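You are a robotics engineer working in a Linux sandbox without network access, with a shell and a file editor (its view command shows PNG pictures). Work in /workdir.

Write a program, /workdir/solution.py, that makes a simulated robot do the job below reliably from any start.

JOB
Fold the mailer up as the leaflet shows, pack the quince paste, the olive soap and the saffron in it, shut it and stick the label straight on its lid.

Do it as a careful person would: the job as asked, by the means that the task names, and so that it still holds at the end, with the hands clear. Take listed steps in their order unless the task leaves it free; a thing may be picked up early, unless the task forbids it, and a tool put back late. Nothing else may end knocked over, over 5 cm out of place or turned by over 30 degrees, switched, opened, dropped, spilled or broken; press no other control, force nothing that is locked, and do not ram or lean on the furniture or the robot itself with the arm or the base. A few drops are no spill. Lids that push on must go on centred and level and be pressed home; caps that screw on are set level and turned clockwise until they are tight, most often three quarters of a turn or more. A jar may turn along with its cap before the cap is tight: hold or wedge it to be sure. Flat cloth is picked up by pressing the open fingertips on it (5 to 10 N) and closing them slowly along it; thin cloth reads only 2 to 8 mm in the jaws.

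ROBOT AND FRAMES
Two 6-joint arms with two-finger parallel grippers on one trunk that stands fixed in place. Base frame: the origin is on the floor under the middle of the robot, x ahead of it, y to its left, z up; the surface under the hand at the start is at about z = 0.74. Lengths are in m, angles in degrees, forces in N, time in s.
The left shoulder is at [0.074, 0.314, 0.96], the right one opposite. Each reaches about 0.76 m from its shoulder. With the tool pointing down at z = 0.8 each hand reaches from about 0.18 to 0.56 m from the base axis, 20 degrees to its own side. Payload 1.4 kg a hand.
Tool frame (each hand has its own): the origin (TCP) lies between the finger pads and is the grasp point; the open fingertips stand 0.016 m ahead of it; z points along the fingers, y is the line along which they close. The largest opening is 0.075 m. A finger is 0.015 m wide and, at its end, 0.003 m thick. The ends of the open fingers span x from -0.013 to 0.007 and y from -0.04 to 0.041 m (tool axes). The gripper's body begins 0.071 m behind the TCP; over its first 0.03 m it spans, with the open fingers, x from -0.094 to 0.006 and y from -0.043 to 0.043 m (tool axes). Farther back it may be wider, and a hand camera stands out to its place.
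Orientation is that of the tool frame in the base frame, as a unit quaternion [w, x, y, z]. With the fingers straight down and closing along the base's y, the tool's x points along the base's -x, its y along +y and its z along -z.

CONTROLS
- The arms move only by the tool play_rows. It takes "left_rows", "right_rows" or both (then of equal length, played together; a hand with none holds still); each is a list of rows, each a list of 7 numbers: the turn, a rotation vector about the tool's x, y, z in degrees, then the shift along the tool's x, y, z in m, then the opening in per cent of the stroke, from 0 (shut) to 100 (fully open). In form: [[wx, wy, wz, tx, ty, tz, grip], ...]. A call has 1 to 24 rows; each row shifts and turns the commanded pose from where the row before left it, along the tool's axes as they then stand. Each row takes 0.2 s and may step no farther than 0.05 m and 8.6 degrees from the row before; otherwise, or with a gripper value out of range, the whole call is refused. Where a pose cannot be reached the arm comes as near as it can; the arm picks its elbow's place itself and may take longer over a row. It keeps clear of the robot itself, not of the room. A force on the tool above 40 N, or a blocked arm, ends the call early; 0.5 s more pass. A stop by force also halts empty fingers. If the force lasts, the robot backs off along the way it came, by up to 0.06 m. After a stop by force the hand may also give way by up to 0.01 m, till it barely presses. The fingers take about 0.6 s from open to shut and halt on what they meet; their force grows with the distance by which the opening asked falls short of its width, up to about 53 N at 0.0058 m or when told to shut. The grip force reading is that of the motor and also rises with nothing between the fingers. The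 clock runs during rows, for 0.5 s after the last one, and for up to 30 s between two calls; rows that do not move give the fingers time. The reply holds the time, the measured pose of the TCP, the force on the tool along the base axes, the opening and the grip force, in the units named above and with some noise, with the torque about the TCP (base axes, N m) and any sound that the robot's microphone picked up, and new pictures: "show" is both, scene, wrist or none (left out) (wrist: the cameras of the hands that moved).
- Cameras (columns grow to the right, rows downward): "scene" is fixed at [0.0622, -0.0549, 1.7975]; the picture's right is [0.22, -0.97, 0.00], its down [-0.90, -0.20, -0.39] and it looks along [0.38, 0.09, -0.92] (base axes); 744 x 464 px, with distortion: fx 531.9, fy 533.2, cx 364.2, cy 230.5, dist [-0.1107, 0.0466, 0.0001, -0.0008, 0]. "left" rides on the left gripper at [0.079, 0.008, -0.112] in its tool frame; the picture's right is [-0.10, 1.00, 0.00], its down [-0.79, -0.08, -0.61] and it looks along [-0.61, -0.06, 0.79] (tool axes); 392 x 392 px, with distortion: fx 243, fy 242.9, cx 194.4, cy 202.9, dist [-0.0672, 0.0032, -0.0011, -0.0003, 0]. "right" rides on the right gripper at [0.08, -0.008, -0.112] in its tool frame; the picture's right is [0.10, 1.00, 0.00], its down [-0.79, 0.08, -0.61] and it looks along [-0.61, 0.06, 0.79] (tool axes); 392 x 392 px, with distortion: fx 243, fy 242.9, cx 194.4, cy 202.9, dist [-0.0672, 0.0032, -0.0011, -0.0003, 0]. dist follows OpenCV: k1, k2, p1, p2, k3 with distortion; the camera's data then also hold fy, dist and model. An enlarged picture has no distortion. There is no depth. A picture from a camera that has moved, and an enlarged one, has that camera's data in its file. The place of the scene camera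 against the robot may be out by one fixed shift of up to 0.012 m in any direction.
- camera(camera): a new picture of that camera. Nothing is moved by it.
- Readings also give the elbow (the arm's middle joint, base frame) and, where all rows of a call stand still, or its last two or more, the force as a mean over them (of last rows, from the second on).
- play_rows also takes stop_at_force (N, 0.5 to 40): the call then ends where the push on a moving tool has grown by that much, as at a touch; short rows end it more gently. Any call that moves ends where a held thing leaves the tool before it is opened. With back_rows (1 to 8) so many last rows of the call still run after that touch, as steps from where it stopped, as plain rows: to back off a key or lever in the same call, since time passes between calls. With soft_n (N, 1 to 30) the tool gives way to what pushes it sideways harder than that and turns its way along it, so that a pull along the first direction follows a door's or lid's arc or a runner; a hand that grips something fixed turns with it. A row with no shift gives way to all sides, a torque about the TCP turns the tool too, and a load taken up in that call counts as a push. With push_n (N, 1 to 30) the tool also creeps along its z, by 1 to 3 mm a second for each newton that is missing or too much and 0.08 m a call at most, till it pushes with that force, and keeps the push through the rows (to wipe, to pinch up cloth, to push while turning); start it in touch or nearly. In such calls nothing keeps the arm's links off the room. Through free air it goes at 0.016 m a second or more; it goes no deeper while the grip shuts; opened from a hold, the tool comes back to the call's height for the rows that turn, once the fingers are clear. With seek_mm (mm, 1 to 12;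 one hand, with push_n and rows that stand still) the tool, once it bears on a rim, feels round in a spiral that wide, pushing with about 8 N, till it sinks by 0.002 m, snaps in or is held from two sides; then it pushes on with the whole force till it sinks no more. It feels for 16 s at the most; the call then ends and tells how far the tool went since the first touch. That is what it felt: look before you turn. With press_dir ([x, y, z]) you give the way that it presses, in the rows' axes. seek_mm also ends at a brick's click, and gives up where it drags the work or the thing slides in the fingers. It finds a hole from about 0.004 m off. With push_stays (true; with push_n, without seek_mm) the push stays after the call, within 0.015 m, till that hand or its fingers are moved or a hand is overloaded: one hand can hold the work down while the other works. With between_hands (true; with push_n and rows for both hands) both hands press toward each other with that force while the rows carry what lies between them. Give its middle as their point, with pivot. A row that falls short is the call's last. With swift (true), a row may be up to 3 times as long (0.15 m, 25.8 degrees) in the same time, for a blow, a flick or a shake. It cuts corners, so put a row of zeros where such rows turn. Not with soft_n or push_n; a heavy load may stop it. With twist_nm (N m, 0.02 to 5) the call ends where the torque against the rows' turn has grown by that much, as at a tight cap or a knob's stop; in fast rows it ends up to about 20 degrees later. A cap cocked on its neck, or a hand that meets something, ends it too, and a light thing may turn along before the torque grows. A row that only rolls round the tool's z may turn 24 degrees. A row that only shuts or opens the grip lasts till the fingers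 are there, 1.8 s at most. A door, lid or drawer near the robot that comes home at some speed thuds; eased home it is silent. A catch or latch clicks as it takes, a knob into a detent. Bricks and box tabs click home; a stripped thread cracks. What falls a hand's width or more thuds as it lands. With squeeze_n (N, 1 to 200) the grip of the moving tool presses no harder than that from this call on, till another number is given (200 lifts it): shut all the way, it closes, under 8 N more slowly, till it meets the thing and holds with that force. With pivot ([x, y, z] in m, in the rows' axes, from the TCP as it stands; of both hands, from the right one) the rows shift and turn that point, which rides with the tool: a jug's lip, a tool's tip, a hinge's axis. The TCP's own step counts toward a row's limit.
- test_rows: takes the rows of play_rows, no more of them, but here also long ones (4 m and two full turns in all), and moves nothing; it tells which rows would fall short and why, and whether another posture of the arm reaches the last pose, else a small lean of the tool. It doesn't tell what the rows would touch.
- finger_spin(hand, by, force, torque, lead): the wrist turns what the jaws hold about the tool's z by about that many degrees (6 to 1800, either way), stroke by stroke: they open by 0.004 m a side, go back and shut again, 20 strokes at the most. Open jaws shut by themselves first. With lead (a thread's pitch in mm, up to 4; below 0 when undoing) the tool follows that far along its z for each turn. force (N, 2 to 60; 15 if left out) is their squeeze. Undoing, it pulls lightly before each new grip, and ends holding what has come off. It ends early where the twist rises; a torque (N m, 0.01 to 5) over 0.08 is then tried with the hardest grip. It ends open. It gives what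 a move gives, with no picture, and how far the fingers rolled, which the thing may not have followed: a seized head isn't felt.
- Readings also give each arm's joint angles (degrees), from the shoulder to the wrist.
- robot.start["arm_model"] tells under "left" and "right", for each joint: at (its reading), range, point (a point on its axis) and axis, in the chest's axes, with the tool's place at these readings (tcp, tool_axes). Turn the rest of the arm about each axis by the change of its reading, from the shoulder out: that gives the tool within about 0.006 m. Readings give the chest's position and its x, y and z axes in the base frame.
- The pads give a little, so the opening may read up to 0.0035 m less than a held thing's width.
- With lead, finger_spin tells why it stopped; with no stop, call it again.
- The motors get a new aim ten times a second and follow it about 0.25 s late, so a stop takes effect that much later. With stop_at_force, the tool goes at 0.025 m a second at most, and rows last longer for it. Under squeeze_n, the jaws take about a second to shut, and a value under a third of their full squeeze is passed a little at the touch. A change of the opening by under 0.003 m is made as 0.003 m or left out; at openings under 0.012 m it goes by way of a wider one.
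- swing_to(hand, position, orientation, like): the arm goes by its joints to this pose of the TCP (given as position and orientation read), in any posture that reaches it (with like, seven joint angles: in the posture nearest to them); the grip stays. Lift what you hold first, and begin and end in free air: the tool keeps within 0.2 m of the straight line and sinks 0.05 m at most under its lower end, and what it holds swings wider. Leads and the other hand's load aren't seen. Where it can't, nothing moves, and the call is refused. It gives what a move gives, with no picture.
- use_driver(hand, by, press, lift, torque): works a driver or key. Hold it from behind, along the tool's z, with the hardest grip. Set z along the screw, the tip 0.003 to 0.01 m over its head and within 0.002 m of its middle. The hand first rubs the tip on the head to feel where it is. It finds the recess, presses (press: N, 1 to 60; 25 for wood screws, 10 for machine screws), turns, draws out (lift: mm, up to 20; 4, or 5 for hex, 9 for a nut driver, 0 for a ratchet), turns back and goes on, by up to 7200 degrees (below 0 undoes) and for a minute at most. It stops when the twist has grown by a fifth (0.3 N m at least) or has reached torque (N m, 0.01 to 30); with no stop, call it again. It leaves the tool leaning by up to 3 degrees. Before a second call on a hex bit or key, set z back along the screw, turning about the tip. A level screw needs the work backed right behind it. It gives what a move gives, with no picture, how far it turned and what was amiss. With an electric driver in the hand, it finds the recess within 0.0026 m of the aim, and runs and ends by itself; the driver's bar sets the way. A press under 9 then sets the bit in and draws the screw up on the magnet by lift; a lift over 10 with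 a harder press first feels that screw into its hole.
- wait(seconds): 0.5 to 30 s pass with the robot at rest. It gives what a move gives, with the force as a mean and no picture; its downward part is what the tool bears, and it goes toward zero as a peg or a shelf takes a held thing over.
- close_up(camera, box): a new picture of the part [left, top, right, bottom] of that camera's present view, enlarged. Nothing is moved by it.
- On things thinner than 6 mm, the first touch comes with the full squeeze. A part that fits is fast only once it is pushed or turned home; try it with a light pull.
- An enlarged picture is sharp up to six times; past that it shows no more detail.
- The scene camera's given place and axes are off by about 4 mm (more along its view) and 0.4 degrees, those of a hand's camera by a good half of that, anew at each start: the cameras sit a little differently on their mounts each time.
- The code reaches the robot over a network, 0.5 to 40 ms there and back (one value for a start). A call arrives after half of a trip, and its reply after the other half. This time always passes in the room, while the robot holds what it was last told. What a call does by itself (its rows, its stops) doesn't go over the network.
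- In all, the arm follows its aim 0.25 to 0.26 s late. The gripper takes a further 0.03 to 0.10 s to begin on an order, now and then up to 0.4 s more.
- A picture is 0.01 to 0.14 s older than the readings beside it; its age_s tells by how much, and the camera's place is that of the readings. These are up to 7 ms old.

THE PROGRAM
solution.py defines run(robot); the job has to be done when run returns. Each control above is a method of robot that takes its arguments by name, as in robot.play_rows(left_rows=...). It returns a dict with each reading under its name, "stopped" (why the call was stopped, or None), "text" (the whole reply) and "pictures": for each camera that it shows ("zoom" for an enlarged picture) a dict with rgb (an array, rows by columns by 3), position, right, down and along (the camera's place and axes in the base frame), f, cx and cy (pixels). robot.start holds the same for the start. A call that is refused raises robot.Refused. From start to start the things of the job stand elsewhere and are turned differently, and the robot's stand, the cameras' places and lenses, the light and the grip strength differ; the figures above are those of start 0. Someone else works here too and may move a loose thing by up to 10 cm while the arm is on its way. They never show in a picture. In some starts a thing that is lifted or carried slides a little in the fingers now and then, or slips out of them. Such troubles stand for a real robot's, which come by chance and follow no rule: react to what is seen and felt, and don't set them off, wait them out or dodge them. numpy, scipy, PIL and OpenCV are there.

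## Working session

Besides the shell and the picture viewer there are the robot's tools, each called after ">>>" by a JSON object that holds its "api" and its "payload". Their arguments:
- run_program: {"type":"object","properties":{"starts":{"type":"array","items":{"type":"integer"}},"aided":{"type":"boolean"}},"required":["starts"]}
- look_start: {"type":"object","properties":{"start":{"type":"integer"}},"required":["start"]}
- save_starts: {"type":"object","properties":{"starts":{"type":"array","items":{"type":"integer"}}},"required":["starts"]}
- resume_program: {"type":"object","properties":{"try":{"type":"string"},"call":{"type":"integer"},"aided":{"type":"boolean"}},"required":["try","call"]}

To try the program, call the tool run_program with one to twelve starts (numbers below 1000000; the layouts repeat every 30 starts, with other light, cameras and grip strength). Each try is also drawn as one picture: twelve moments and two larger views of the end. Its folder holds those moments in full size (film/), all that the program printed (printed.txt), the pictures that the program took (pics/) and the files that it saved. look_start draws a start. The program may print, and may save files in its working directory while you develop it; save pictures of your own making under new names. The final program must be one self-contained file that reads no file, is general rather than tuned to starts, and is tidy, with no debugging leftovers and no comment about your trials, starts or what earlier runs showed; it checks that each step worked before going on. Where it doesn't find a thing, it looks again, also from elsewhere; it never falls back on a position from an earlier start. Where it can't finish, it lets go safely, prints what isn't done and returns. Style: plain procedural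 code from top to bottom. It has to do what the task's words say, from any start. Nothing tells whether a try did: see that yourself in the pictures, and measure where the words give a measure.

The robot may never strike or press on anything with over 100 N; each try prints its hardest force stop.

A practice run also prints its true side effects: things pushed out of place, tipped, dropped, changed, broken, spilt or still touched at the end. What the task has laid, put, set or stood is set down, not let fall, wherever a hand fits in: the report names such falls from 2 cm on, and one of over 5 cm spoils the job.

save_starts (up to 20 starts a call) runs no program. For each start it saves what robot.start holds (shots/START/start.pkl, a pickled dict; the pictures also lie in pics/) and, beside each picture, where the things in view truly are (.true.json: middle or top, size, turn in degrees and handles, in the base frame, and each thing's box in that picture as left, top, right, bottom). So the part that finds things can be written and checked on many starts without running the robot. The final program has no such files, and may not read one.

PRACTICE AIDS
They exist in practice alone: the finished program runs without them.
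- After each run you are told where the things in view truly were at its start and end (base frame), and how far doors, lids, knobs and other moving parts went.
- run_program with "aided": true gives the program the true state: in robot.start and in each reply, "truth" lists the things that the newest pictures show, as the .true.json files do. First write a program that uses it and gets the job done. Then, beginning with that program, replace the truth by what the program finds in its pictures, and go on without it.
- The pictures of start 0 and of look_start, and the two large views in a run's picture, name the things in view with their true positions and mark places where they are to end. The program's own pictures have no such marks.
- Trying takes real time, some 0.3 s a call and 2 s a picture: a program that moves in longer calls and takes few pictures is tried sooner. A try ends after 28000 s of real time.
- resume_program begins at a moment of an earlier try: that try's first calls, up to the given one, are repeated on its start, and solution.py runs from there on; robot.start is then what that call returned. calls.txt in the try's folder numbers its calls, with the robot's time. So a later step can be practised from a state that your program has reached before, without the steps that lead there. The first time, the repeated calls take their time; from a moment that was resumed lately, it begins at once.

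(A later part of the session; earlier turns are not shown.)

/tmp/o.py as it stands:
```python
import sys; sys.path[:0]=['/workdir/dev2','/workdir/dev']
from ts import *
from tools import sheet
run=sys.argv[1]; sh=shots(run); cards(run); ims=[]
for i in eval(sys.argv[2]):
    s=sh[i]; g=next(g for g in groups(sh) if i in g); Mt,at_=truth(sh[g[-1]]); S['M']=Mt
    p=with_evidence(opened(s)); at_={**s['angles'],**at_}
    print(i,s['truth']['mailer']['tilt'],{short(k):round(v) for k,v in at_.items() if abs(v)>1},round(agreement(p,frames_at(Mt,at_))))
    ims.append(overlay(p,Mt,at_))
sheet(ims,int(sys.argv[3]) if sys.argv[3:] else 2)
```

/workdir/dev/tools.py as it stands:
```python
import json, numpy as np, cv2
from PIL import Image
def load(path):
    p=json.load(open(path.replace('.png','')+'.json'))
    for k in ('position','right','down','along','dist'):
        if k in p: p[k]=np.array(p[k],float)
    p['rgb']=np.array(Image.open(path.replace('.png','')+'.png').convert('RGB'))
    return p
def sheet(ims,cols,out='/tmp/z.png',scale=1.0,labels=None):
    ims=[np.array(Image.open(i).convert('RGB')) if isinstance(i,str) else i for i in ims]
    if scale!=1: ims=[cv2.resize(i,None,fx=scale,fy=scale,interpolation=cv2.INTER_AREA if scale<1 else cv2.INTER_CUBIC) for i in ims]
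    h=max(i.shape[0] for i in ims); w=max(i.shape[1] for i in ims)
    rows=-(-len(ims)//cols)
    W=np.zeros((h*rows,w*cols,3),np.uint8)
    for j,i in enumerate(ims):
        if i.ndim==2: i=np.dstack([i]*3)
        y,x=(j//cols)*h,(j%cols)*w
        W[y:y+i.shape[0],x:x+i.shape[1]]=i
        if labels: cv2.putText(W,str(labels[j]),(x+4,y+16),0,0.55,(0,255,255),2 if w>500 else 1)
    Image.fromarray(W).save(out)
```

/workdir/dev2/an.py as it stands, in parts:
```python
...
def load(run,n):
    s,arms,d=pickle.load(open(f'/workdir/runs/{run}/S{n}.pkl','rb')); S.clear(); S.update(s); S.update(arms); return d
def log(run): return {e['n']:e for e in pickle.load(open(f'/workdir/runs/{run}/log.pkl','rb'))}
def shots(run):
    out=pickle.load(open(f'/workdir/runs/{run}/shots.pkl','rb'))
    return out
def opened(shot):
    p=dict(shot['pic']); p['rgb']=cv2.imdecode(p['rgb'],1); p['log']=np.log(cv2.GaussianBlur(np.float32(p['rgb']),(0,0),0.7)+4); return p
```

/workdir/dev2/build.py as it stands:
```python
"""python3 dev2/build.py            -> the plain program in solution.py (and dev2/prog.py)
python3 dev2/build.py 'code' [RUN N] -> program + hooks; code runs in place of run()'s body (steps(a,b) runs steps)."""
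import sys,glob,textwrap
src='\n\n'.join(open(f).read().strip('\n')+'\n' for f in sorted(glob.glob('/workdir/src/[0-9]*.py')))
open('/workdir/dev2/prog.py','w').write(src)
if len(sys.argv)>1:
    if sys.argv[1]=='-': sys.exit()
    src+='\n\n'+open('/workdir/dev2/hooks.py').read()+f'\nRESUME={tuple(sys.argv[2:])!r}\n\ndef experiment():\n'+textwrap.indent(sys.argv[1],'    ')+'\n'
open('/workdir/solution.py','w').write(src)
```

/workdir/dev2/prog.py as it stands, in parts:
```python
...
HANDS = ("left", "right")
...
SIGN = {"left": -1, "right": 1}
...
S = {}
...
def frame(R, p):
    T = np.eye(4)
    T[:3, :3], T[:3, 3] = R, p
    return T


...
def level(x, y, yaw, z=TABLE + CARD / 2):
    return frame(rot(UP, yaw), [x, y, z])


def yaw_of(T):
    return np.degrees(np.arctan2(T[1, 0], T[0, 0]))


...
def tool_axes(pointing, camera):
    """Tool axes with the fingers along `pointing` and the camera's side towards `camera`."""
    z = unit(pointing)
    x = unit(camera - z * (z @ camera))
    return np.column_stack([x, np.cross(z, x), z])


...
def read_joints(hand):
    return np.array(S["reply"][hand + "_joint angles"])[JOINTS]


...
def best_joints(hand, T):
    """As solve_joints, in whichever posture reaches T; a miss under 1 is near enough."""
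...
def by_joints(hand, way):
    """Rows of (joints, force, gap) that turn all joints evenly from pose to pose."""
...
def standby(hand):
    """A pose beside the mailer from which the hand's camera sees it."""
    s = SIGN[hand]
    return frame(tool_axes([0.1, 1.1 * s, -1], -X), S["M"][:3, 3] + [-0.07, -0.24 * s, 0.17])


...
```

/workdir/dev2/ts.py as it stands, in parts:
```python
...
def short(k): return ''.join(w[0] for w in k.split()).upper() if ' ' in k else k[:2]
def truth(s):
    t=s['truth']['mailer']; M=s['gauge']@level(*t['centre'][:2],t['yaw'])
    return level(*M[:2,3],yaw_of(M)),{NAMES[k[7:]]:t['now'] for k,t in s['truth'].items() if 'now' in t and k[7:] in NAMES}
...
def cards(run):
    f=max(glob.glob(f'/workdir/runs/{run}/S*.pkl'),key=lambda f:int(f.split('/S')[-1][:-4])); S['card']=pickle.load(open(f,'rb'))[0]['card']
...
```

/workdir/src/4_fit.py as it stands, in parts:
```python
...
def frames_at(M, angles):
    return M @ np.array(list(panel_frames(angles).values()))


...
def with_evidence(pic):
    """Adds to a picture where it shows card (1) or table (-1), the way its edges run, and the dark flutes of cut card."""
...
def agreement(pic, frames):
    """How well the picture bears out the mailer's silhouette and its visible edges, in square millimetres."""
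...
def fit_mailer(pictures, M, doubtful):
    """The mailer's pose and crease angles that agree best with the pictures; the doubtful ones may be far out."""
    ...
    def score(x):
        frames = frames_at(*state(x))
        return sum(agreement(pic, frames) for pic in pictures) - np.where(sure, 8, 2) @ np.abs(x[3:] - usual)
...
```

```bash
cd /workdir; f() { echo "## $1"; grep -E "latch_side|roll_side:166[45]" runs/$1/calls_log.txt | grep -v pause | head -${2} | tail -n +${3:-1} | sed -E "s/\|l p[^|]*//; s/M\([^)]*\) t0//; s/ mine\S+//; s/ tu[0-9]+//; s/ [LR][BF]E-?[0-9]+//g; s/ li-?[0-9]+//; s/ [0-9]+s [a-z_]+:[0-9]+//" | cut -c1-150; }; f 095_start2 21 10; f 095_start15 21 10;  f 095_start28 21 10; f 095_start7 21 10; grep -n "def latch_side" -A22 src_086/6_fold.py
```

```text
## 095_start2
475 |r p[71,-3,31] e[-8,5,4] F[1,0,3] g35 | ba85 fr88 LI2 RI47 RO90 RT97
477 |r p[70,-5,18] e[-6,3,4] F[7,-3,3] g36 | ba86 fr88 LI2 RI54 RO90 RT98
480 |r p[73,-4,20] e[-7,4,5] F[-4,2,-1] g31 | ba86 fr88 LI2 RI58 RO90 RT98
482 |r p[75,-4,20] e[-6,4,5] F[-2,2,0] g28 | ba86 fr88 LI2 RI76 RO89 RT84
484 |r p[77,-3,20] e[-5,5,5] F[-4,3,-2] g23 | ba86 fr88 LI2 RI77 RO89 RT88
486 |r p[78,-3,21] e[-6,5,6] F[-3,1,-1] g21 | ba86 fr88 LI2 RI81 RO89 RT86
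488 |r p[81,-4,19] e[-4,4,4] F[1,0,-1] g18 | ba87 fr88 LI2 RI99 RO90 RT80
  !! 488 latch_side:1680 stopped in row 2 (right hand): the held thing left the tool; the commanded pose is now the measured one heard: click, click 
490 |r p[80,-4,19] e[-6,4,4] F[2,-1,-1] g18 | ba88 fr88 LI2 RI99 RO90 RT80
492 |r p[90,-6,94] e[1,2,2] F[-4,2,-2] g26 | ba88 fr88 LI2 RI99 RO90 RT80
494 |r p[247,-38,172] e[0,-1,2] F[-2,2,-1] g26 | ba88 fr88 RI99 RO90 RT80
## 095_start15
550 |r p[75,-3,31] e[-4,5,4] F[4,-2,3] g34 | ba89 fr88 LI2 RI46 RO90 RT99
552 |r p[72,-4,18] e[-4,4,4] F[4,-1,2] g37 | ba89 fr88 LI2 RI51 RO90 RT99
555 |r p[76,-3,19] e[-3,5,4] F[-5,4,-2] g29 | ba89 fr88 LI2 RI59 RO90 RT99
557 |r p[78,-3,18] e[-3,5,3] F[-4,2,-1] g27 | ba89 fr88 LI2 RI62 RO90 RT99
559 |r p[79,-2,18] e[-3,6,3] F[0,0,-1] g26 | ba89 fr88 LI2 RI63 RO89 RT98
561 |r p[80,-3,19] e[-4,5,4] F[-2,2,0] g23 | ba89 fr88 LI2 RI72 RO90 RT91
563 |r p[83,-2,20] e[-2,6,5] F[1,-1,0] g18 | ba89 fr88 LI2 RI109 RO90 RT70
  !! 563 latch_side:1680 stopped in row 2 (right hand): the held thing left the tool; the commanded pose is now the measured one  
565 |r p[82,-3,20] e[-4,5,5] F[2,-1,0] g18 | ba89 fr88 LI2 RI109 RO90 RT70
567 |r p[84,-3,20] e[-4,5,5] F[-2,0,-1] g14 | ba89 fr88 LI2 RI109 RO90 RT70
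569 |r p[85,-2,19] e[-4,6,4] F[-2,1,-1] g12 | ba89 fr88 LI2 RI109 RO90 RT70
571 |r p[87,-12,6] e[-1,-4,-9] F[3,-2,3] g15 | ba89 fr88 LI2 RI109 RO90 RT70
## 095_start28
426 |r p[76,-5,25] e[-3,3,-2] F[2,-2,2] g34 | ba89 fr88 RI52 RO89 RT98
428 |r p[75,-6,14] e[-1,2,0] F[7,-2,3] g35 | ba89 fr88 RI57 RO89 RT98
431 |r p[77,-6,15] e[-2,2,0] F[-3,2,-3] g30 | ba89 fr88 RI63 RO89 RT96
433 |r p[79,-4,16] e[-2,4,1] F[3,-1,0] g28 | ba89 fr88 RI76 RO89 RT86
435 |r p[79,-3,17] e[-3,5,2] F[-3,3,-1] g24 | ba89 fr88 RI85 RO89 RT79
437 |r p[81,-3,17] e[-4,5,2] F[-2,3,0] g20 | ba89 fr88 RI88 RO90 RT80
439 |r p[87,-3,17] e[1,5,2] F[0,0,0] g18 |M(423,154,-96.7) t1 ba89 fr88 RI109 RO90 RT70
  !! 439 latch_side:1680 stopped in row 2 (right hand): the held thing left the tool; the commanded pose is now the measured one  
441 |r p[83,-3,17] e[-3,5,2] F[2,0,-2] g18 | ba89 fr88 RI109 RO90 RT70
443 |r p[84,-4,17] e[-3,4,2] F[-4,2,-1] g15 | ba89 fr88 RI109 RO90 RT69
445 |r p[85,-3,17] e[-4,5,2] F[-4,4,-1] g12 | ba89 fr88 RI109 RO90 RT69
447 |r p[87,-14,6] e[-1,-6,-9] F[-1,0,2] g12 | ba89 fr88 RI109 RO90 RT69
## 095_start7
598 |r p[75,-6,29] e[-4,2,2] F[2,-1,2] g32 | ba82 fr88 RI75 RO90 RT76
600 |r p[71,-10,16] e[-6,-2,2] F[4,-1,1] g36 | ba82 fr88 RI76 RO90 RT77
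603 |r p[74,-7,17] e[-5,1,2] F[-4,0,-2] g30 | ba82 fr88 RI80 RO89 RT79
605 |r p[78,-6,17] e[-3,2,2] F[-3,1,-2] g28 | ba83 fr88 RI82 RO89 RT80
607 |r p[79,-6,17] e[-4,2,2] F[-3,1,-3] g23 | ba83 fr88 RI86 RO89 RT80
609 |r p[80,-6,17] e[-4,2,2] F[-4,2,-1] g20 | ba83 fr88 RI88 RO89 RT80
611 |r p[81,-6,17] e[-5,2,2] F[-3,1,1] g18 | ba83 fr88 RI93 RO90 RT77
613 |r p[82,-8,17] e[-5,0,2] F[4,-4,-1] g16 | ba83 fr88 RI104 RO90 RT70
  !! 613 latch_side:1680 stopped in row 2 (right hand): the held thing left the tool; the commanded pose is now the measured one  
615 |r p[84,-5,18] e[-4,3,3] F[0,0,-1] g15 | ba82 fr88 RI105 RO90 RT74
617 |r p[83,-4,18] e[-6,4,3] F[-3,1,0] g12 | ba82 fr88 RI105 RO90 RT74
619 |r p[85,-12,10] e[-3,-4,-5] F[-1,0,1] g12 | ba82 fr88 RI105 RO90 RT75
369:def latch_side(hand):
370-    """Shuts the jaws on the rolled side bit by bit, till its tabs slide over the floor and click into their slots."""
371-    s = SIGN[hand]
372-
373-    def jaws(z, force, gap):
374-        return S["M"] @ frame(leaning(s, 0, -26, 270), [s * (0.0947 - gap / 2), -0.008, z]), -s * X - force * UP, gap
375-    go(hand, jaws(0.014, 2, 0.037), (aimed(OTHER[hand]), -12 * UP), step=0.004, hold=1, squeeze_n=200)
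376-    pause(3)
377-    shutting = np.arange(0.0305, 0.011, -0.0031)
378-    for force, gap in [*((-0.5, g) for g in shutting), *((5, g + 0.0015) for g in shutting[:1:-1]),
379-                       *((2, g + 0.0015) for g in shutting[3:])]:
380-        if "click" in go(hand, jaws(0.015, force, gap), hold=1):
381-            break
382-    free = jaws(0.017, 0, 0.011)[0]
383-    go(hand, [(free, NO_FORCE, 0.026)] * 3 + [raised(free, 0.075)], step=0.025)
384-    fly(hand, standby(hand), hold=1)
385-
386-
387-def fold_side(hand):
388-    stand_back_wall_up(hand)
389-    roll_side(hand)
390-    latch_side(hand)
391-    follow()
```

```bash
cd /workdir; grep -n "def latch_side" -A24 runs/086_start10/solution.py; grep -n "def latch_side" -A24 runs/094_start15/solution.py | head -5; grep -c . runs/095_start15/calls.txt; grep -h "push_ear(" runs/086_*/log.txt | sed -E 's/ mine\S+//; s/M\([^)]*\) t0//; s/ [LR][IOT]-?[0-9]+//g' | cut -c1-120
```

```text
1447:def latch_side(hand):
1448-    """Squeezes the rolled side, and draws it down in the jaws if need be, till its tabs click into their slots."""
1449-    s = SIGN[hand]
1450-
1451-    def jaws(z, force, gap, x=0.0895):
1452-        return S["M"] @ frame(leaning(s, 0, -26, 270), [s * x, -0.008, z]), -force * UP, gap
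1453-    heard = go(hand, jaws(0.016, 1, 0.032, 0.079), (aimed(OTHER[hand]), -12 * UP), step=0.004, hold=1)
1454-    heard += go(hand, jaws(0.017, -1, 0.0), step=0.0025, hold=3, squeeze_n=200)
1455-    for _ in range(4):
1456-        if "click" in heard:
1457-            break
1458-        heard += go(hand, [jaws(0.017, 0, 0.014)] * 2 + [jaws(0.034, 0, 0.014)], hold=1)
1459-        heard += go(hand, [jaws(0.034, 0, 0.0)] * 4 + [jaws(0.034, 4, 0.0), jaws(0.018, 5, 0.0)], step=0.003, hold=1, squeeze_n=4)
1460-        heard += go(hand, jaws(0.017, 0, 0.0), squeeze_n=200, hold=3)
1461-    go(hand, [jaws(0.017, 0, 0.024)] * 3 + [jaws(0.09, 0, 0.024)], step=0.025)
1462-    fly(hand, standby(hand), hold=1)
1463-    require("click" in heard, f"the {hand} side's tabs don't click")
1464-
1465-
1466-def fold_side(hand):
1467-    stand_back_wall_up(hand)
1468-    roll_side(hand)
1469-    latch_side(hand)
1470-    follow()
1471-    S["angles"].update({"back": 90, f"{hand} front ear": 90, f"{hand} back ear": 90, f"{hand} top": 80, f"{hand} inner": 100})
1633:def latch_side(hand):
1634-    """Shuts the jaws on the rolled side bit by bit, till its tabs slide over the floor and click into their slots."""
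1635-    s = SIGN[hand]
1636-
1637-    def jaws(z, force, gap):
686
.push_ear(right,back) @259-274 309s  ba80 fr86 LBE-37 LFE-34 li-13 RBE89 RFE-34 tu14
.push_ear(right,front) @278-293 329s  ba80 fr86 LBE-37 LFE-34 li-13 RBE89 RFE88 tu14
.push_ear(left,back) @366-381 416s  ba89 fr87 LBE90 LFE-34 LW-5 li-14 RBE90 RFE90 tu14
.push_ear(left,front) @385-400 436s  ba89 fr87 LBE90 LFE88 LW-5 li-14 RBE90 RFE90 tu14
.push_ear(right,back) @409-424 418s  ba80 fr87 LBE-38 LFE-13 li-13 RBE91 RFE-13 tu14
.push_ear(right,front) @428-443 438s  ba80 fr87 LBE-38 LFE-13 li-13 RBE91 RFE89 tu14
.push_ear(left,back) @510-525 519s M(423,101,-89.9) t4 ba90 fr90 LBE64 LFE-14 li-13 RBE90 RFE90 tu14
.push_ear(left,back) @528-541 536s M(425,99,-89.9) t5 ba89 fr91 LBE68 LFE-14 li-13 RBE90 RFE90 tu14
.push_ear(left,front) @544-559 556s M(424,99,-88.9) t5 ba89 fr90 LBE68 LFE88 li-13 RBE90 RFE90 tu14
.push_ear(right,back) @419-434 476s  ba80 fr87 LBE-37 LFE-12 li-12 RBE91 RFE-12 tu15
.push_ear(right,front) @438-453 497s  ba80 fr87 LBE-37 LFE-12 li-12 RBE91 RFE87 tu15
.push_ear(right,back) @384-399 426s  ba80 fr87 LBE-36 LFE-12 li-11 RBE92 RFE-12 tu14
.push_ear(right,front) @403-418 445s  ba80 fr87 LBE-36 LFE-12 li-11 RBE92 RFE87 tu14
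.push_ear(right,back) @300-315 347s  ba80 fr88 LBE-36 LFE-37 li-12 RBE92 RFE-37 tu15
.push_ear(right,front) @319-334 367s  ba80 fr88 LBE-36 LFE-37 li-12 RBE92 RFE87 tu15
.push_ear(left,back) @407-422 455s  ba88 fr87 LBE88 LFE-37 li-13 RBE90 RFE90 tu15
.push_ear(left,front) @425-440 475s  ba88 fr87 LBE88 LFE87 li-13 RBE90 RFE90 tu15
.push_ear(right,back) @321-336 368s  ba80 fr87 LBE-38 LFE-12 li-11 RBE92 RFE-12 tu20
.push_ear(right,front) @340-355 387s  ba80 fr87 LBE-38 LFE-12 li-11 RBE92 RFE89 tu20
```

```bash
cd /workdir; cat dev2/an.py | head -40; cat dev2/fake.py; cat dev2/ed.py; ls runs/095_start2/S*.pkl | tail -8; diff <(grep -A24 "^def push_ear" runs/086_start10/solution.py) <(grep -A24 "^def push_ear" src/6_fold.py)
```

```text
import sys,pickle,glob,types; sys.path[:0]=['/workdir/dev2','/workdir/dev']
import prog as P
from prog import *
np.set_printoptions(precision=1,suppress=True,linewidth=200)
def load(run,n):
    s,arms,d=pickle.load(open(f'/workdir/runs/{run}/S{n}.pkl','rb')); S.clear(); S.update(s); S.update(arms); return d
def log(run): return {e['n']:e for e in pickle.load(open(f'/workdir/runs/{run}/log.pkl','rb'))}
def shots(run):
    out=pickle.load(open(f'/workdir/runs/{run}/shots.pkl','rb'))
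    return out
def opened(shot):
    p=dict(shot['pic']); p['rgb']=cv2.imdecode(p['rgb'],1); p['log']=np.log(cv2.GaussianBlur(np.float32(p['rgb']),(0,0),0.7)+4); return p
"""A robot without physics or pictures, to try the planning."""
import sys,types,pickle,json,glob,time,traceback; sys.path[:0]=['/workdir/dev2','/workdir/dev']
import prog as P
from prog import *
from th import things
W={}
def fake_call(name,**kw):
    if name=='test_rows': return dict(text='ok')
    r=dict(S['reply']); r.update(text='heard: click',stopped=None)
    if name=='play_rows':
        W['t']+=0.2*len(kw.get('left_rows') or kw['right_rows'])+0.5; W['calls']+=1
        for h in HANDS:
            if h+'_rows' in kw:
                q=S[h]['aim']; q=q-S[h]['errors'][:6]-FLEX*torques(h,q,S[h]['push'],1.0); a=np.zeros(7); a[JOINTS]=q; r[h+'_joint angles']=a
                T=chain(h,q)[0]; x,y,z,w=Rotation.from_matrix(T[:3,:3]).as_quat(); r[h+'_position']=T[:3,3]; r[h+'_orientation']=[w,x,y,z]
                r[h+'_opening']=max(0.002,S[h]['gap']+(0.004 if kw.get('squeeze_n')==7 else 0))
    if name=='wait': W['t']+=kw['seconds']
    S['reply']=r; return r
P.call=fake_call
def true(name):
    t=W['things'][name]; return level(*t['centre'][:2],t['yaw'],TABLE+CARD/2 if name=='mailer' else P.HEIGHTS[name])
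def setup(k,errors=0):
    st=pickle.load(open(f'/workdir/shots/{k}/start.pkl','rb'))
    begin(types.SimpleNamespace(start=st,Refused=KeyError)); W.update(t=0,calls=0,things=things(k),k=k)
    W['at']={n:true(n) for n in ('mailer','label',*CARTONS) if n in W['things']}
    S['M']=W['at']['mailer']
    rng=np.random.default_rng(k)
    for h in HANDS: S[h]['errors'][:6]=errors*rng.uniform(-1,1,6); start_afresh(h)
def find(name):
    S['things'][name]=W['at'][name],SIZES[name]
    if name=='label': S['things']['feeder']=W['at'][name]@FEEDER,SIZES['feeder']
    return W['at'][name]
P.find=find; P.snapshot=lambda *a:None; P.fit_thing=lambda name,pic,T,least=0:(T,SIZES[name])
def see(creases={},**kw): S['angles'].update(creases)
def stowed(name,*a):
    _st(name,*a); W["at"][name]=S["things"][name][0]; return True
_st=P.stow; P.stow=stowed
P.see=see; P.find_blank=lambda:False
def scene_of(*a):
    p=dict(S['scene']); p['log']=np.log(cv2.GaussianBlur(np.float32(p['rgb']),(0,0),0.7)+4); return p
P.scene_of=scene_of
_wp=P.waiting_place
def wp(name,*a):
    C=_wp(name,*a); W['at'][name]=C; W.setdefault('moves',[]).append((name,a,C[:2,3].round(2).tolist())); return C
P.waiting_place=wp
_sh=P.shove
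def sh(name):
    r=_sh(name); W.setdefault('moves',[]).append(('shove',name,r)); W['at'][name]=shift([0.05,0,0])@W['at'][name]; return r
P.shove=sh
_drag=P.drag
def drag(goal):
    _drag(goal); W['drags']=W.get('drags',0)+1; M=between(S['M'],goal,10)[7]; S['M']=level(*M[:2,3],yaw_of(M))
P.drag=drag
def sight(hand,views):
    W.setdefault('views',[]).append(int(sum(best_joints(hand,viewing(hand,apply(S['M'],0.03*Y),l,r))[1]<1 for l,r in views)))
P.sight=sight
if __name__=='__main__':
    a,b=int(sys.argv[2]),int(sys.argv[3])
    for k in eval(sys.argv[1]):
        W.clear(); t0=time.time()
        try:
            setup(k,float(sys.argv[4]) if sys.argv[4:] else 0)
            park(); [sight(h,VIEWS[:3]) for h in HANDS]; out=''
            for step,_ in STEPS[a:b]:
                step(); out+=f" {W['t']:.0f}"
        except Exception as e:
            out+=f" {e!r} "+str([f"{f.name}:{f.lineno}" for f in traceback.extract_tb(e.__traceback__)][1:])
        print(k,out,'calls',W['calls'],'views',W.get('views'),'drags',W.get('drags'),W.get('moves'),f"cpu {time.time()-t0:.0f}",flush=True)
def edit(p,*pairs):
    p='/workdir/src/'+p if '/' not in p else p
    s=open(p).read()
    for a,b in pairs:
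        if s.count(a)!=1: print('FAILED',p,s.count(a),repr(a[:70]))
        else: s=s.replace(a,b)
    open(p,'w').write(s)
def cut(p,a,b,new):
    p='/workdir/src/'+p if '/' not in p else p
    s=open(p).read(); i=s.find(a); j=s.find(b,i+1) if b else len(s)
    if min(i,j)<0: print('FAILED cut',p,a,b)
    else: open(p,'w').write(s[:i]+new+s[j:])
runs/095_start2/S447.pkl
runs/095_start2/S475.pkl
runs/095_start2/S497.pkl
runs/095_start2/S508.pkl
runs/095_start2/S509.pkl
runs/095_start2/S533.pkl
runs/095_start2/S558.pkl
runs/095_start2/S583.pkl
22d21
<     follow()
25a25
>     ears = [f"{hand} {wall} ear" for wall in ("back", "front")]
```

```bash
cd /workdir; cat > /tmp/t.py <<'E'
import sys; sys.path[:0]=['/workdir/dev2','/workdir/dev']
from an import *
load('095_start2',508)
for h in HANDS:
    print(h,'range',S[h]['range'],'err',S[h]['errors'][:6]); print('now',S[h]['aim'], read_joints(h))
    print('standby',best_joints(h,standby(h)))
    print(np.array([q for q,_,_ in by_joints(h,standby(h))]))
E
python3 /tmp/t.py; grep -E "^ *(\?\?|50[0-9])" runs/095_start2/log.txt | head -3 | cut -c1-300; awk '$1>=497 && $1<=512' runs/095_start2/calls_log.txt | cut -c1-120
```

```text
left range [[-148.  -88.    2.  -88.    2. -118.]
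 [ 173.  118.  175.   88.  178.  118.]] err [-0.3 -1.   2.6  0.7  0.7 -2.4]
now [  -2.4   17.2  119.2   47.4   59.2 -101.3] [  -3.    15.   114.9   46.6   54.1 -100.1]
standby (array([-37.8,  36.6,  83.1,  86.7,  51.1, -44.4]), np.float64(0.36901749316425636))
[[ -5.   18.6 116.6  50.2  58.6 -97.3]
 [ -7.5  20.  114.   53.   58.  -93.2]
 [-10.   21.4 111.5  55.8  57.5 -89.1]
 [-12.5  22.8 108.9  58.6  56.9 -85. ]
 [-15.1  24.2 106.3  61.4  56.3 -81. ]
 [-17.6  25.5 103.7  64.3  55.7 -76.9]
 [-20.1  26.9 101.1  67.1  55.2 -72.8]
 [-22.6  28.3  98.5  69.9  54.6 -68.8]
 [-25.2  29.7  96.   72.7  54.  -64.7]
 [-27.7  31.1  93.4  75.5  53.4 -60.6]
 [-30.2  32.5  90.8  78.3  52.9 -56.6]
 [-32.7  33.9  88.2  81.1  52.3 -52.5]
 [-35.3  35.2  85.6  83.9  51.7 -48.4]
 [-37.8  36.6  83.1  86.7  51.1 -44.4]]
right range [[-148.  -88.    2.  -88.    2. -118.]
 [ 173.  118.  175.   88.  178.  118.]] err [-0.4 -2.1  1.9  4.2 -0.5 -2.4]
now [ 13.5   8.9 120.7  30.8  45.4  23.3] [ 13.8  10.2 118.9  26.1  45.5  26. ]
standby (array([ 14. ,   9.3, 120.3,  30.4,  45.6,  23.9]), np.float64(6.0956792175433856e-05))
[[ 14.    9.3 120.3  30.4  45.6  23.9]]
  ?? 504 ['stand_by:515', 'fly:455', 'drive:2106'] left hand would fall short: row 14 (row 14: joint 4 at its end (1 is at the shoulder); short by 0.008 m and 4.0 degrees; no clear posture reaches the last pose from here; it does with the tool turned 
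  ?? 505 ['stand_by:515', 'fly:455', 'drive:2106'] left hand would fall short: row 14 (row 14: joint 4 at its end (1 is at the shoulder); short by 0.008 m and 4.0 degrees; no clear posture reaches the last pose from here; it does with the tool turned 
  ?? 506 ['stand_by:515', 'fly:455', 'drive:2106'] left hand would fall short: row 14 (row 14: joint 4 at its end (1 is at the shoulder); short by 0.008 m and 4.0 degrees; no clear posture reaches the last pose from here; it does with the tool turned 
499 546s let_go:1555 |l p[-45,-34,62] e[9,24,26] F[0,1,-2] g2 |M(448,137,-96.4) t6 mine[-11.3,-28.3,-1.0] ba88 fr88 LBE-
501 547s let_go:1556 |l p[-45,-32,64] e[9,26,28] F[-1,1,-2] g19 |M(447,138,-95.4) t0 mine[-10.9,-27.0,-2.0] ba88 fr88 LB
503 549s let_go:1557 |l p[-80,-41,112] e[5,19,25] F[0,-1,-3] g19 |M(447,138,-95.4) t0 mine[-10.9,-27.0,-2.0] ba88 fr88 L
511 550s withdraw:1925 |l p[-75,-24,139] e[5,16,27] F[0,0,-3] g0 |M(447,138,-95.4) t0 mine[-10.9,-27.0,-2.0] ba88 fr88 L
```

```bash
cd /workdir; cat > /tmp/t.py <<'E'
import sys; sys.path[:0]=['/workdir/dev2','/workdir/dev']
from an import *
L=log('095_start2')
for n in (484,486,488,490,492,494,499):
    print(n,np.array(L[n]['F']['left']),L[n]['q']['left'])
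load('095_start2',508)
for M in [level(0.41,0.10,0),level(0.42,0.15,-98),level(0.42,0.11,-86),level(0.45,0.18,-98),level(0.39,0.07,-90)]:
  S['M']=M
  for pt,off in (([0.1,1.1,-1],[-0.07,0.24,0.17]),([0.3,1.0,-1],[-0.1,0.23,0.17]),([0.35,0.9,-1],[-0.11,0.22,0.18]),([0.5,1.0,-1],[-0.13,0.22,0.17])):
    o=[]
    for h in HANDS:
        s=SIGN[h]; S[h]['errors'][:6]=0
        T=frame(tool_axes([pt[0],pt[1]*s,pt[2]], -X), S["M"][:3, 3] + [off[0], -off[1] * s, off[2]])
        q,m=best_joints(h,T); o.append(f"{q.round()} {m:.1f}")
    print(M[:2,3],pt,*o)
E
python3 /tmp/t.py
```

```text
484 [ 1.4  0.4 14.4] [  3.1  23.5 125.6  31.2  59.  -94.8]
486 [ 1.8  0.5 14.7] [  3.1  23.5 125.6  31.2  59.  -94.8]
488 [-0.6 -0.2  0.8] [  3.   23.2 125.5  31.5  58.2 -94.9]
490 [-0.6 -0.2  0.5] [  3.1  23.2 125.5  31.4  58.4 -94.9]
492 [ 0.4 -0.1  0.6] [  3.   23.2 125.5  31.4  58.4 -94.9]
494 [-0.4 -0.5  2.1] [  3.1  23.2 125.5  31.4  58.5 -94.9]
499 [ 0.7 -0.3 -1.9] [  3.2  20.3 123.3  31.6  55.1 -94.2]
[0.4 0.1] [0.1, 1.1, -1] [-32.  31.  94.  82.  49. -41.] 0.0 [  5.   7. 122.  40.  43.  11.] 0.0
[0.4 0.1] [0.3, 1.0, -1] [-35.  17. 111.  70.  47. -38.] 0.0 [  9.  -9. 137.  27.  50.  23.] 0.0
[0.4 0.1] [0.35, 0.9, -1] [-35.   9. 117.  67.  48. -34.] 0.0 [ 14. -15. 138.  27.  56.  29.] 0.0
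[0.4 0.1] [0.5, 1.0, -1] [-41.   6. 125.  65.  44. -39.] 0.0 [ 15. -24. 150.  18.  56.  35.] 0.0
[0.4 0.1] [0.1, 1.1, -1] [-38.  36.  84.  86.  51. -44.] 0.4 [ 14.   9. 121.  31.  45.  24.] 0.0
[0.4 0.1] [0.3, 1.0, -1] [-41.  26.  99.  79.  49. -45.] 0.0 [ 20.  -5. 135.  18.  54.  35.] 0.0
[0.4 0.1] [0.35, 0.9, -1] [-41.  18. 105.  75.  49. -42.] 0.0 [ 25. -10. 135.  20.  61.  40.] 0.0
[0.4 0.1] [0.5, 1.0, -1] [-47.  16. 113.  72.  46. -47.] 0.0 [ 27. -18. 147.   9.  64.  46.] 0.0
[0.4 0.1] [0.1, 1.1, -1] [-33.  34.  89.  84.  49. -41.] 0.0 [  6.   9. 120.  38.  43.  14.] 0.0
[0.4 0.1] [0.3, 1.0, -1] [-36.  20. 107.  72.  47. -38.] 0.0 [ 11.  -6. 135.  25.  50.  26.] 0.0
[0.4 0.1] [0.35, 0.9, -1] [-35.  12. 113.  68.  48. -35.] 0.0 [ 16. -12. 136.  25.  56.  31.] 0.0
[0.4 0.1] [0.5, 1.0, -1] [-41.   9. 121.  65.  44. -39.] 0.0 [ 17. -21. 148.  15.  57.  37.] 0.0
[0.5 0.2] [0.1, 1.1, -1] [-39.  40.  74.  86.  51. -42.] 0.9 [ 17.  16. 112.  29.  47.  28.] 0.0
[0.5 0.2] [0.3, 1.0, -1] [-42.  35.  85.  84.  49. -46.] 0.0 [ 23.   3. 127.  16.  56.  39.] 0.0
[0.5 0.2] [0.35, 0.9, -1] [-42.  27.  93.  79.  49. -43.] 0.0 [ 28.  -1. 127.  17.  63.  42.] 0.0
[0.5 0.2] [0.5, 1.0, -1] [-47.  24. 101.  75.  46. -47.] 0.0 [ 30.  -8. 139.   5.  66.  48.] 0.0
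[0.4 0.1] [0.1, 1.1, -1] [-29.  24. 104.  76.  47. -37.] 0.0 [ -1.   5. 125.  46.  42.   3.] 0.0
[0.4 0.1] [0.3, 1.0, -1] [-33.   9. 120.  66.  46. -34.] 0.0 [  2. -13. 139.  35.  47.  15.] 0.0
[0.4 0.1] [0.35, 0.9, -1] [-32.   1. 125.  64.  47. -30.] 0.0 [  7. -20. 141.  34.  52.  22.] 0.0
[0.4 0.1] [0.5, 1.0, -1] [-38.  -2. 133.  62.  43. -35.] 0.0 [  7. -31. 152.  27.  51.  26.] 0.0
```

```bash
cd /workdir; g() { awk -v a=$2 -v b=$3 '($1>=a && $1<=b)' runs/$1/calls_log.txt | grep -v pause | sed -E "s/ mine\S+//; s/ tu[0-9]+//; s/ R[IOT]-?[0-9]+//g; s/ li-?[0-9]+//; s/ [0-9]+s [a-z_]+:/ /" | cut -c1-150; }; g 095_start7 774 782; g 095_start7 668 676; g 095_start7 378 386; g 095_start6 623 631; g 095_start6 641 649; g 086_start15 510 519
```

```text
774 1598 |l p[-134,-83,113] e[9,14,17] F[-1,3,1] g0 |M(420,105,-87.5) t0 ba82 fr90 LBE62 LFE-33 RBE90 RFE90
776 1599 |l p[-87,-77,49] e[15,15,16] F[-3,0,3] g0 |M(420,105,-87.5) t0 ba82 fr90 LBE62 LFE-33 RBE90 RFE90
778 1600 |l p[-53,-11,58] e[23,7,25] F[-1,4,-2] g0 |M(420,105,-87.5) t0 ba82 fr90 LBE62 LFE13 RBE90 RFE90
780 1600 |l p[-41,-29,59] e[19,2,26] F[-1,4,-1] g0 |M(420,105,-87.5) t0 ba82 fr90 LBE62 LFE13 RBE90 RFE90
668 1598 |l p[-152,107,99] e[11,17,22] F[1,-5,1] g0 |M(418,106,-86.5) t0 ba82 fr90 LBE-12 LFE-33 RBE90 RFE90
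670 1599 |l p[-100,110,47] e[15,20,29] F[0,-5,2] g0 |M(418,106,-86.5) t0 ba82 fr90 LBE-12 LFE-33 RBE90 RFE90
672 1600 |l p[-50,41,56] e[19,23,38] F[-1,0,0] g0 |M(418,106,-86.5) t0 ba82 fr90 LBE88 LFE-33 LW-2 RBE90 RFE90
674 1600 |l p[-40,54,54] e[16,24,36] F[-2,-3,3] g0 |M(419,105,-87.5) t0 ba82 fr90 LBE77 LFE-33 LW-8 RBE90 RFE90
378 1598 |r p[164,90,75] e[1,-2,1] F[2,-4,1] g0 |M(421,153,-98.5) t0 ba82 fr89 LBE-14 LFE-33 RBE-14 RFE-33
380 1599 |r p[115,88,15] e[-1,-3,0] F[1,-1,2] g0 |M(421,153,-98.5) t0 ba82 fr89 LBE-14 LFE-33 RBE-14 RFE-33
382 1600 |r p[58,25,34] e[-11,6,13] F[2,-3,2] g0 |M(420,153,-98.5) t0 ba84 fr89 LBE-14 LFE-33 RBE15 RFE-33
384 1600 |r p[51,43,33] e[-4,12,13] F[3,-2,1] g0 |M(420,153,-98.5) t0 ba80 fr89 LBE-14 LFE-33 RBE15 RFE-33
623 1598 |l p[-147,100,80] e[0,1,3] F[1,-7,2] g0 |M(415,109,-85.2) t0 ba91 fr90 LBE-38 LFE-12 RBE90 RFE90
625 1599 |l p[-98,98,19] e[2,-1,1] F[0,-4,1] g0 |M(415,109,-85.2) t0 ba91 fr90 LBE-38 LFE-12 RBE90 RFE90
627 1600 |l p[-73,17,24] e[6,3,6] F[-1,2,-3] g0 |M(415,109,-85.2) t0 ba91 fr90 LBE118 LFE-12 RBE90 RFE90
629 1600 |l p[-61,36,19] e[-5,7,1] F[-3,-4,1] g0 |M(417,108,-86.2) t0 ba87 fr90 LBE155 LFE-12 RBE90 RFE90
641 1598 |l p[-157,-87,98] e[1,1,2] F[-2,2,1] g0 |M(417,108,-86.2) t0 ba87 fr90 LBE87 LFE-12 RBE90 RFE90
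643 1599 |l p[-117,-85,31] e[-1,-2,-2] F[0,1,2] g0 |M(417,108,-86.2) t0 ba87 fr90 LBE87 LFE-12 RBE90 RFE90
645 1600 |l p[-64,-33,33] e[-1,-5,0] F[-3,5,0] g0 |M(417,108,-86.2) t0 ba87 fr90 LBE87 LFE147 RBE90 RFE90
647 1600 |l p[-64,-33,33] e[-4,-2,-1] F[-3,4,0] g0 |M(416,108,-86.2) t0 ba87 fr90 LBE87 LFE146 RBE90 RFE90
512 1383 |l p[-144,100,74] e[-1,1,-3] F[1,-4,1] g0 |M(416,107,-85.9) t4 ba90 fr90 LBE-38 LFE-14 RBE90 RFE90
514 1384 |l p[-96,99,16] e[0,-1,-2] F[0,-1,2] g0 |M(416,107,-85.9) t4 ba90 fr90 LBE-38 LFE-14 RBE90 RFE90
516 1385 |l p[-80,12,19] e[4,0,2] F[-1,1,-2] g0 |M(416,107,-85.9) t4 ba90 fr90 LBE110 LFE-14 RBE90 RFE90
518 1385 |l p[-70,35,14] e[-15,6,-3] F[-6,-4,2] g0 |M(424,100,-90.9) t4 ba90 fr91 LBE115 LFE-14 RBE90 RFE90
```

```bash
cd /workdir; cat dev2/ts.py; python3 - <<'E'
import sys; sys.path[:0]=['/workdir/dev2','/workdir/dev']
from an import *
print([(i,s['n'],s['pic']['camera']) for i,s in enumerate(shots('095_start15')) if 415<s['n']<430])
E
```

```text
"""offline test of the mailer fit on saved see-shots"""
import sys,time; sys.path[:0]=['/workdir/dev2','/workdir/dev']
from an import *
NAMES = {"front wall": "front", "back wall": "back", "lid": "lid", "tuck flap": "tuck"}
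for s_ in HANDS:
    for a,b in (("front ear","front ear"),("back ear","back ear"),("lid wing","wing"),("outer wall","outer"),("wall top","top"),("inner wall","inner")): NAMES[f"{s_} {a}"]=f"{s_} {b}"
def short(k): return ''.join(w[0] for w in k.split()).upper() if ' ' in k else k[:2]
def truth(s):
    t=s['truth']['mailer']; M=s['gauge']@level(*t['centre'][:2],t['yaw'])
    return level(*M[:2,3],yaw_of(M)),{NAMES[k[7:]]:t['now'] for k,t in s['truth'].items() if 'now' in t and k[7:] in NAMES}
def groups(sh):
    out=[]
    for i,s in enumerate(sh):
        if 'see' in s['fn']:
            if out and out[-1][-1]==i-1 and sh[i-1]['pic']['camera']!='scene': out[-1].append(i)
            else: out.append([i])
    return out
def cards(run):
    f=max(glob.glob(f'/workdir/runs/{run}/S*.pkl'),key=lambda f:int(f.split('/S')[-1][:-4])); S['card']=pickle.load(open(f,'rb'))[0]['card']
def overlay(p,M,angles,col=(0,255,255),im=None):
    im=p['rgb'].copy() if im is None else im; F=frames_at(M,angles)
    for k,pan in enumerate(PANELS.values()):
        cv2.polylines(im,[np.int32(np.clip(project(p,apply(F[k],np.c_[pan[3],np.zeros(len(pan[3]))])),-4e3,4e3)*16)],True,col,1,cv2.LINE_AA,4)
    return im
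def cases(runs):
    for run in runs:
        sh=shots(run); cards(run); last=None
        for g in groups(sh):
            s=sh[g[0]]
            if last is not None and g[0]==last+1 and s['ask']==sh[last]['ask'] and s['n']-sh[last]['n']<4: last=g[-1]; continue
            last=g[-1]; Mt,at_=truth(sh[g[-1]]); ask=s['ask']; S['M']=s['M']
            start={k:(ask[k] if k in ask and abs(ask[k]-at_.get(k,ask[k]))<25 else at_.get(k,v)+(4 if 'ear' in k or k in('lid','tuck') else 0)) for k,v in {**s['angles'],**ask}.items()}
            S['angles']=start; yield run,g,s['M'],start,ask,Mt,at_,[with_evidence(opened(sh[i])) for i in g]
def one(args):
    run,cams,sets,skip=args; out=[]
    for k,v in sets.items(): setattr(P,k,v)
    for run,g,M0,start,ask,Mt,at_,pics in cases([run]):
        if skip and set(ask)<={'front','tuck'} and ask and max(ask.values())<40: continue
        S['M']=M0; S['angles']=dict(start); pics=[p for p in pics if p['camera'][0] in cams] or pics
        t0=time.process_time(); M,a=fit_mailer(pics,M0,list(ask)); E=np.linalg.inv(Mt)@M
        out.append(([E[0,3]*1e3,E[1,3]*1e3,yaw_of(E)],[a[k]-at_[k] for k in ask if k in at_],
          f"{run[4:]} {g[0]:3d} {''.join(p['camera'][0] for p in pics)} [{E[0,3]*1e3:.1f},{E[1,3]*1e3:.1f},{yaw_of(E):.1f}] m{mismatch(pics,frames_at(M,a)):.2f} {time.process_time()-t0:.0f}s "+' '.join(f"{'*' if k in ask else ''}{short(k)}{v:.0f}/{at_.get(k,np.nan):.0f}" for k,v in a.items() if k in ask or abs(v-at_.get(k,v))>6)))
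    return out
if __name__=='__main__':
    import multiprocessing,os
    cv2.setNumThreads(1); sets=eval(os.environ.get('SET','{}')); runs=[r.split('/')[-1] for a in sys.argv[3:] for r in sorted(glob.glob(f'/workdir/runs/{a}'))]
    out=sum(multiprocessing.Pool(2).map(one,[(r,sys.argv[1],sets,os.environ.get('SKIP')) for r in runs],1),[])
    lim=float(sys.argv[2])
    for e,a,t in out:
        if max(np.abs(e[:2]).max()/3,abs(e[2])/1.2,*(np.abs(a)/7),0)>lim: print(t)
    e=np.array([o[0] for o in out]); a=np.abs(sum((o[1] for o in out),[]))
    print(len(out),'mean',e.mean(0),'rms',np.sqrt((e**2).mean(0)),'angles med/90/max',np.percentile(a,[50,90,100]))
[(96, 421, 'left'), (97, 423, 'right'), (98, 424, 'scene'), (99, 425, 'scene')]
```

```bash
cd /workdir; python3 dev2/build.py -; python3 /tmp/o.py 095_start15 "[96,97,98]" 3; cat > /tmp/t.py <<'E'
import sys; sys.path[:0]=['/workdir/dev2','/workdir/dev']
from ts import *
run='095_start15'; sh=shots(run); cards(run); Mt,at_=truth(sh[98]); S['M']=Mt; S['angles']=sh[96]['angles']
pics=[with_evidence(opened(sh[i])) for i in (96,97,98)]
for a in range(70,150,5): print(a,[round(agreement(p,frames_at(Mt,{**at_,'front':a}))) for p in pics])
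print(sh[96]['angles'],sh[96]['ask'])
E
python3 /tmp/t.py
```

```text
70 [70382, 67113, 22993]
75 [70516, 68044, 23156]
80 [71019, 68721, 23188]
85 [70869, 68394, 23196]
90 [70343, 67884, 23088]
95 [70197, 67697, 23012]
100 [70087, 67545, 23024]
105 [69982, 67399, 22977]
110 [69942, 67333, 22956]
115 [69921, 67272, 22889]
120 [69965, 67263, 22851]
125 [70030, 67085, 22801]
130 [70105, 67099, 22780]
135 [70111, 67142, 22787]
140 [70045, 67229, 22792]
145 [70013, 67225, 22808]
{'back': np.float64(94.79597316559497), 'lid': np.float64(-15.882759443715411), 'front': 88, 'tuck': np.float64(14.179336834528566), 'left back ear': np.float64(-35.553450845251774), 'right back ear': np.float64(-41.229006840157254), 'left front ear': np.float64(-20.41709602076029), 'right front ear': np.float64(-25.168564337663497)} {'front': 88}Traceback (most recent call last):
  File "/tmp/o.py", line 7, in <module>
    p=with_evidence(opened(s)); at_={**s['angles'],**at_}
  File "/workdir/dev2/prog.py", line 945, in with_evidence
    warm, mask = warmth(log) - S["card"][pic["camera"]], silhouette(pic, frames_at(S["M"], S["angles"]))
                                                                                           ~^^^^^^^^^^
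KeyError: 'angles'
```

View /tmp/z.png

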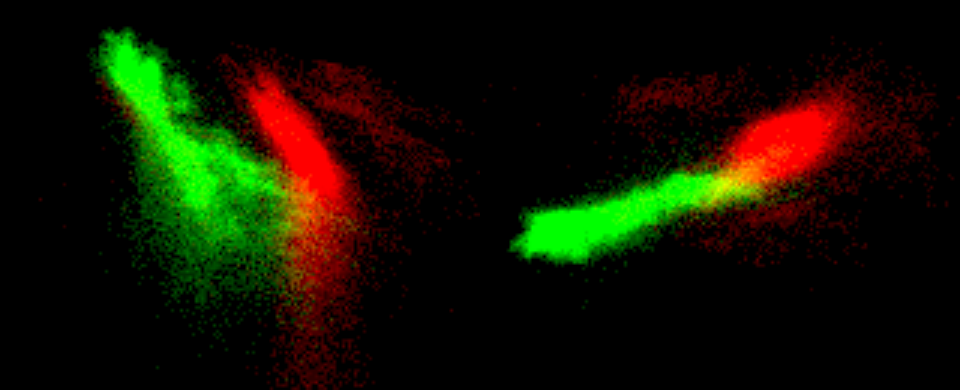

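```bash
cd /workdir; sed -i "s/Mt,at_=truth(sh\[g\[-1\]\]); S\['M'\]=Mt$/Mt,at_=truth(sh[g[-1]]); S['M']=Mt; S['angles']=s['angles']/" /tmp/o.py; cat > /tmp/t.py <<'E'
import sys; sys.path[:0]=['/workdir/dev2','/workdir/dev']
from ts import *
run='095_start15'; sh=shots(run); cards(run); Mt,at_=truth(sh[98]); S['M']=sh[96]['M']; S['angles']=sh[96]['angles']
pics=[with_evidence(opened(sh[i])) for i in (96,97,98)]
r0,c0=P.refine,P.climb
def refine(score,x,*a):
    print('in ',x,round(score(x))); x=r0(score,x,*a); print('out',x,round(score(x))); return x
P.refine=refine
M,a=fit_mailer(pics,S['M'],['front'])
E=np.linalg.inv(S['M'])@Mt; print(E[:2,3]*1000,yaw_of(E),{short(k):round(v) for k,v in at_.items()}, sum(agreement(p,frames_at(Mt,at_)) for p in pics), [short(k) for k in a])
E
python3 /tmp/t.py; grep -n "^def climb" -A14 src/3_vision.py; python3 /tmp/o.py 095_start15 "[96,97,98]" 3
```

```text
in  [  0.   10.    0.   88.   94.8 -15.9  14.2 -35.6 -41.2 -20.4 -25.2] 150792
out [  1.4   3.5   0.1  93.8  92.2 -20.2  19.8 -35.2 -39.3 -19.7 -25.5] 162630
in  [  1.4   3.5   0.1 135.   92.2 -20.2  19.8 -35.2 -39.3 -19.7 -25.5] 162738
out [  1.2   2.6   0.1 140.4  89.7 -16.2  18.9 -31.  -36.8 -19.2 -28.1] 163665
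[0.7 6.1] -0.20568062517293492 {'LW': 0, 'tu': 15, 'LFE': -12, 'li': -12, 'fr': 85, 'LBE': -36, 'LO': 0, 'ba': 89, 'LT': 0, 'LI': 0, 'RW': 0, 'RBE': -37, 'RO': 0, 'RFE': -12, 'RT': 0, 'RI': 0} 160905.53353659928 ['ba', 'li', 'fr', 'tu', 'LBE', 'RBE', 'LFE', 'RFE']
271:def climb(score, x, steps, rounds):
272-    """Raises score(x) by trying each number up and down by its step, and halves the steps `rounds` times."""
273-    x, best = np.array(x, float), score(x)
274-    for scale in 0.5 ** np.arange(rounds):
275-        for _ in range(8):
276-            before = best
277-            for move in np.vstack([np.diag(steps), -np.diag(steps)]) * scale:
278-                if (value := score(x + move)) > best:
279-                    x, best = x + move, value
280-            if best == before:
281-                break
282-    return x, best
283-
284-
285-def stances(name):
96 0 {'ba': 89, 'li': -12, 'fr': 85, 'tu': 15, 'LBE': -36, 'RBE': -37, 'LFE': -12, 'RFE': -12} 70932
97 0 {'ba': 89, 'li': -12, 'fr': 85, 'tu': 15, 'LBE': -36, 'RBE': -37, 'LFE': -12, 'RFE': -12} 68436
98 0 {'ba': 89, 'li': -12, 'fr': 85, 'tu': 15, 'LBE': -36, 'RBE': -37, 'LFE': -12, 'RFE': -12} 23190
```

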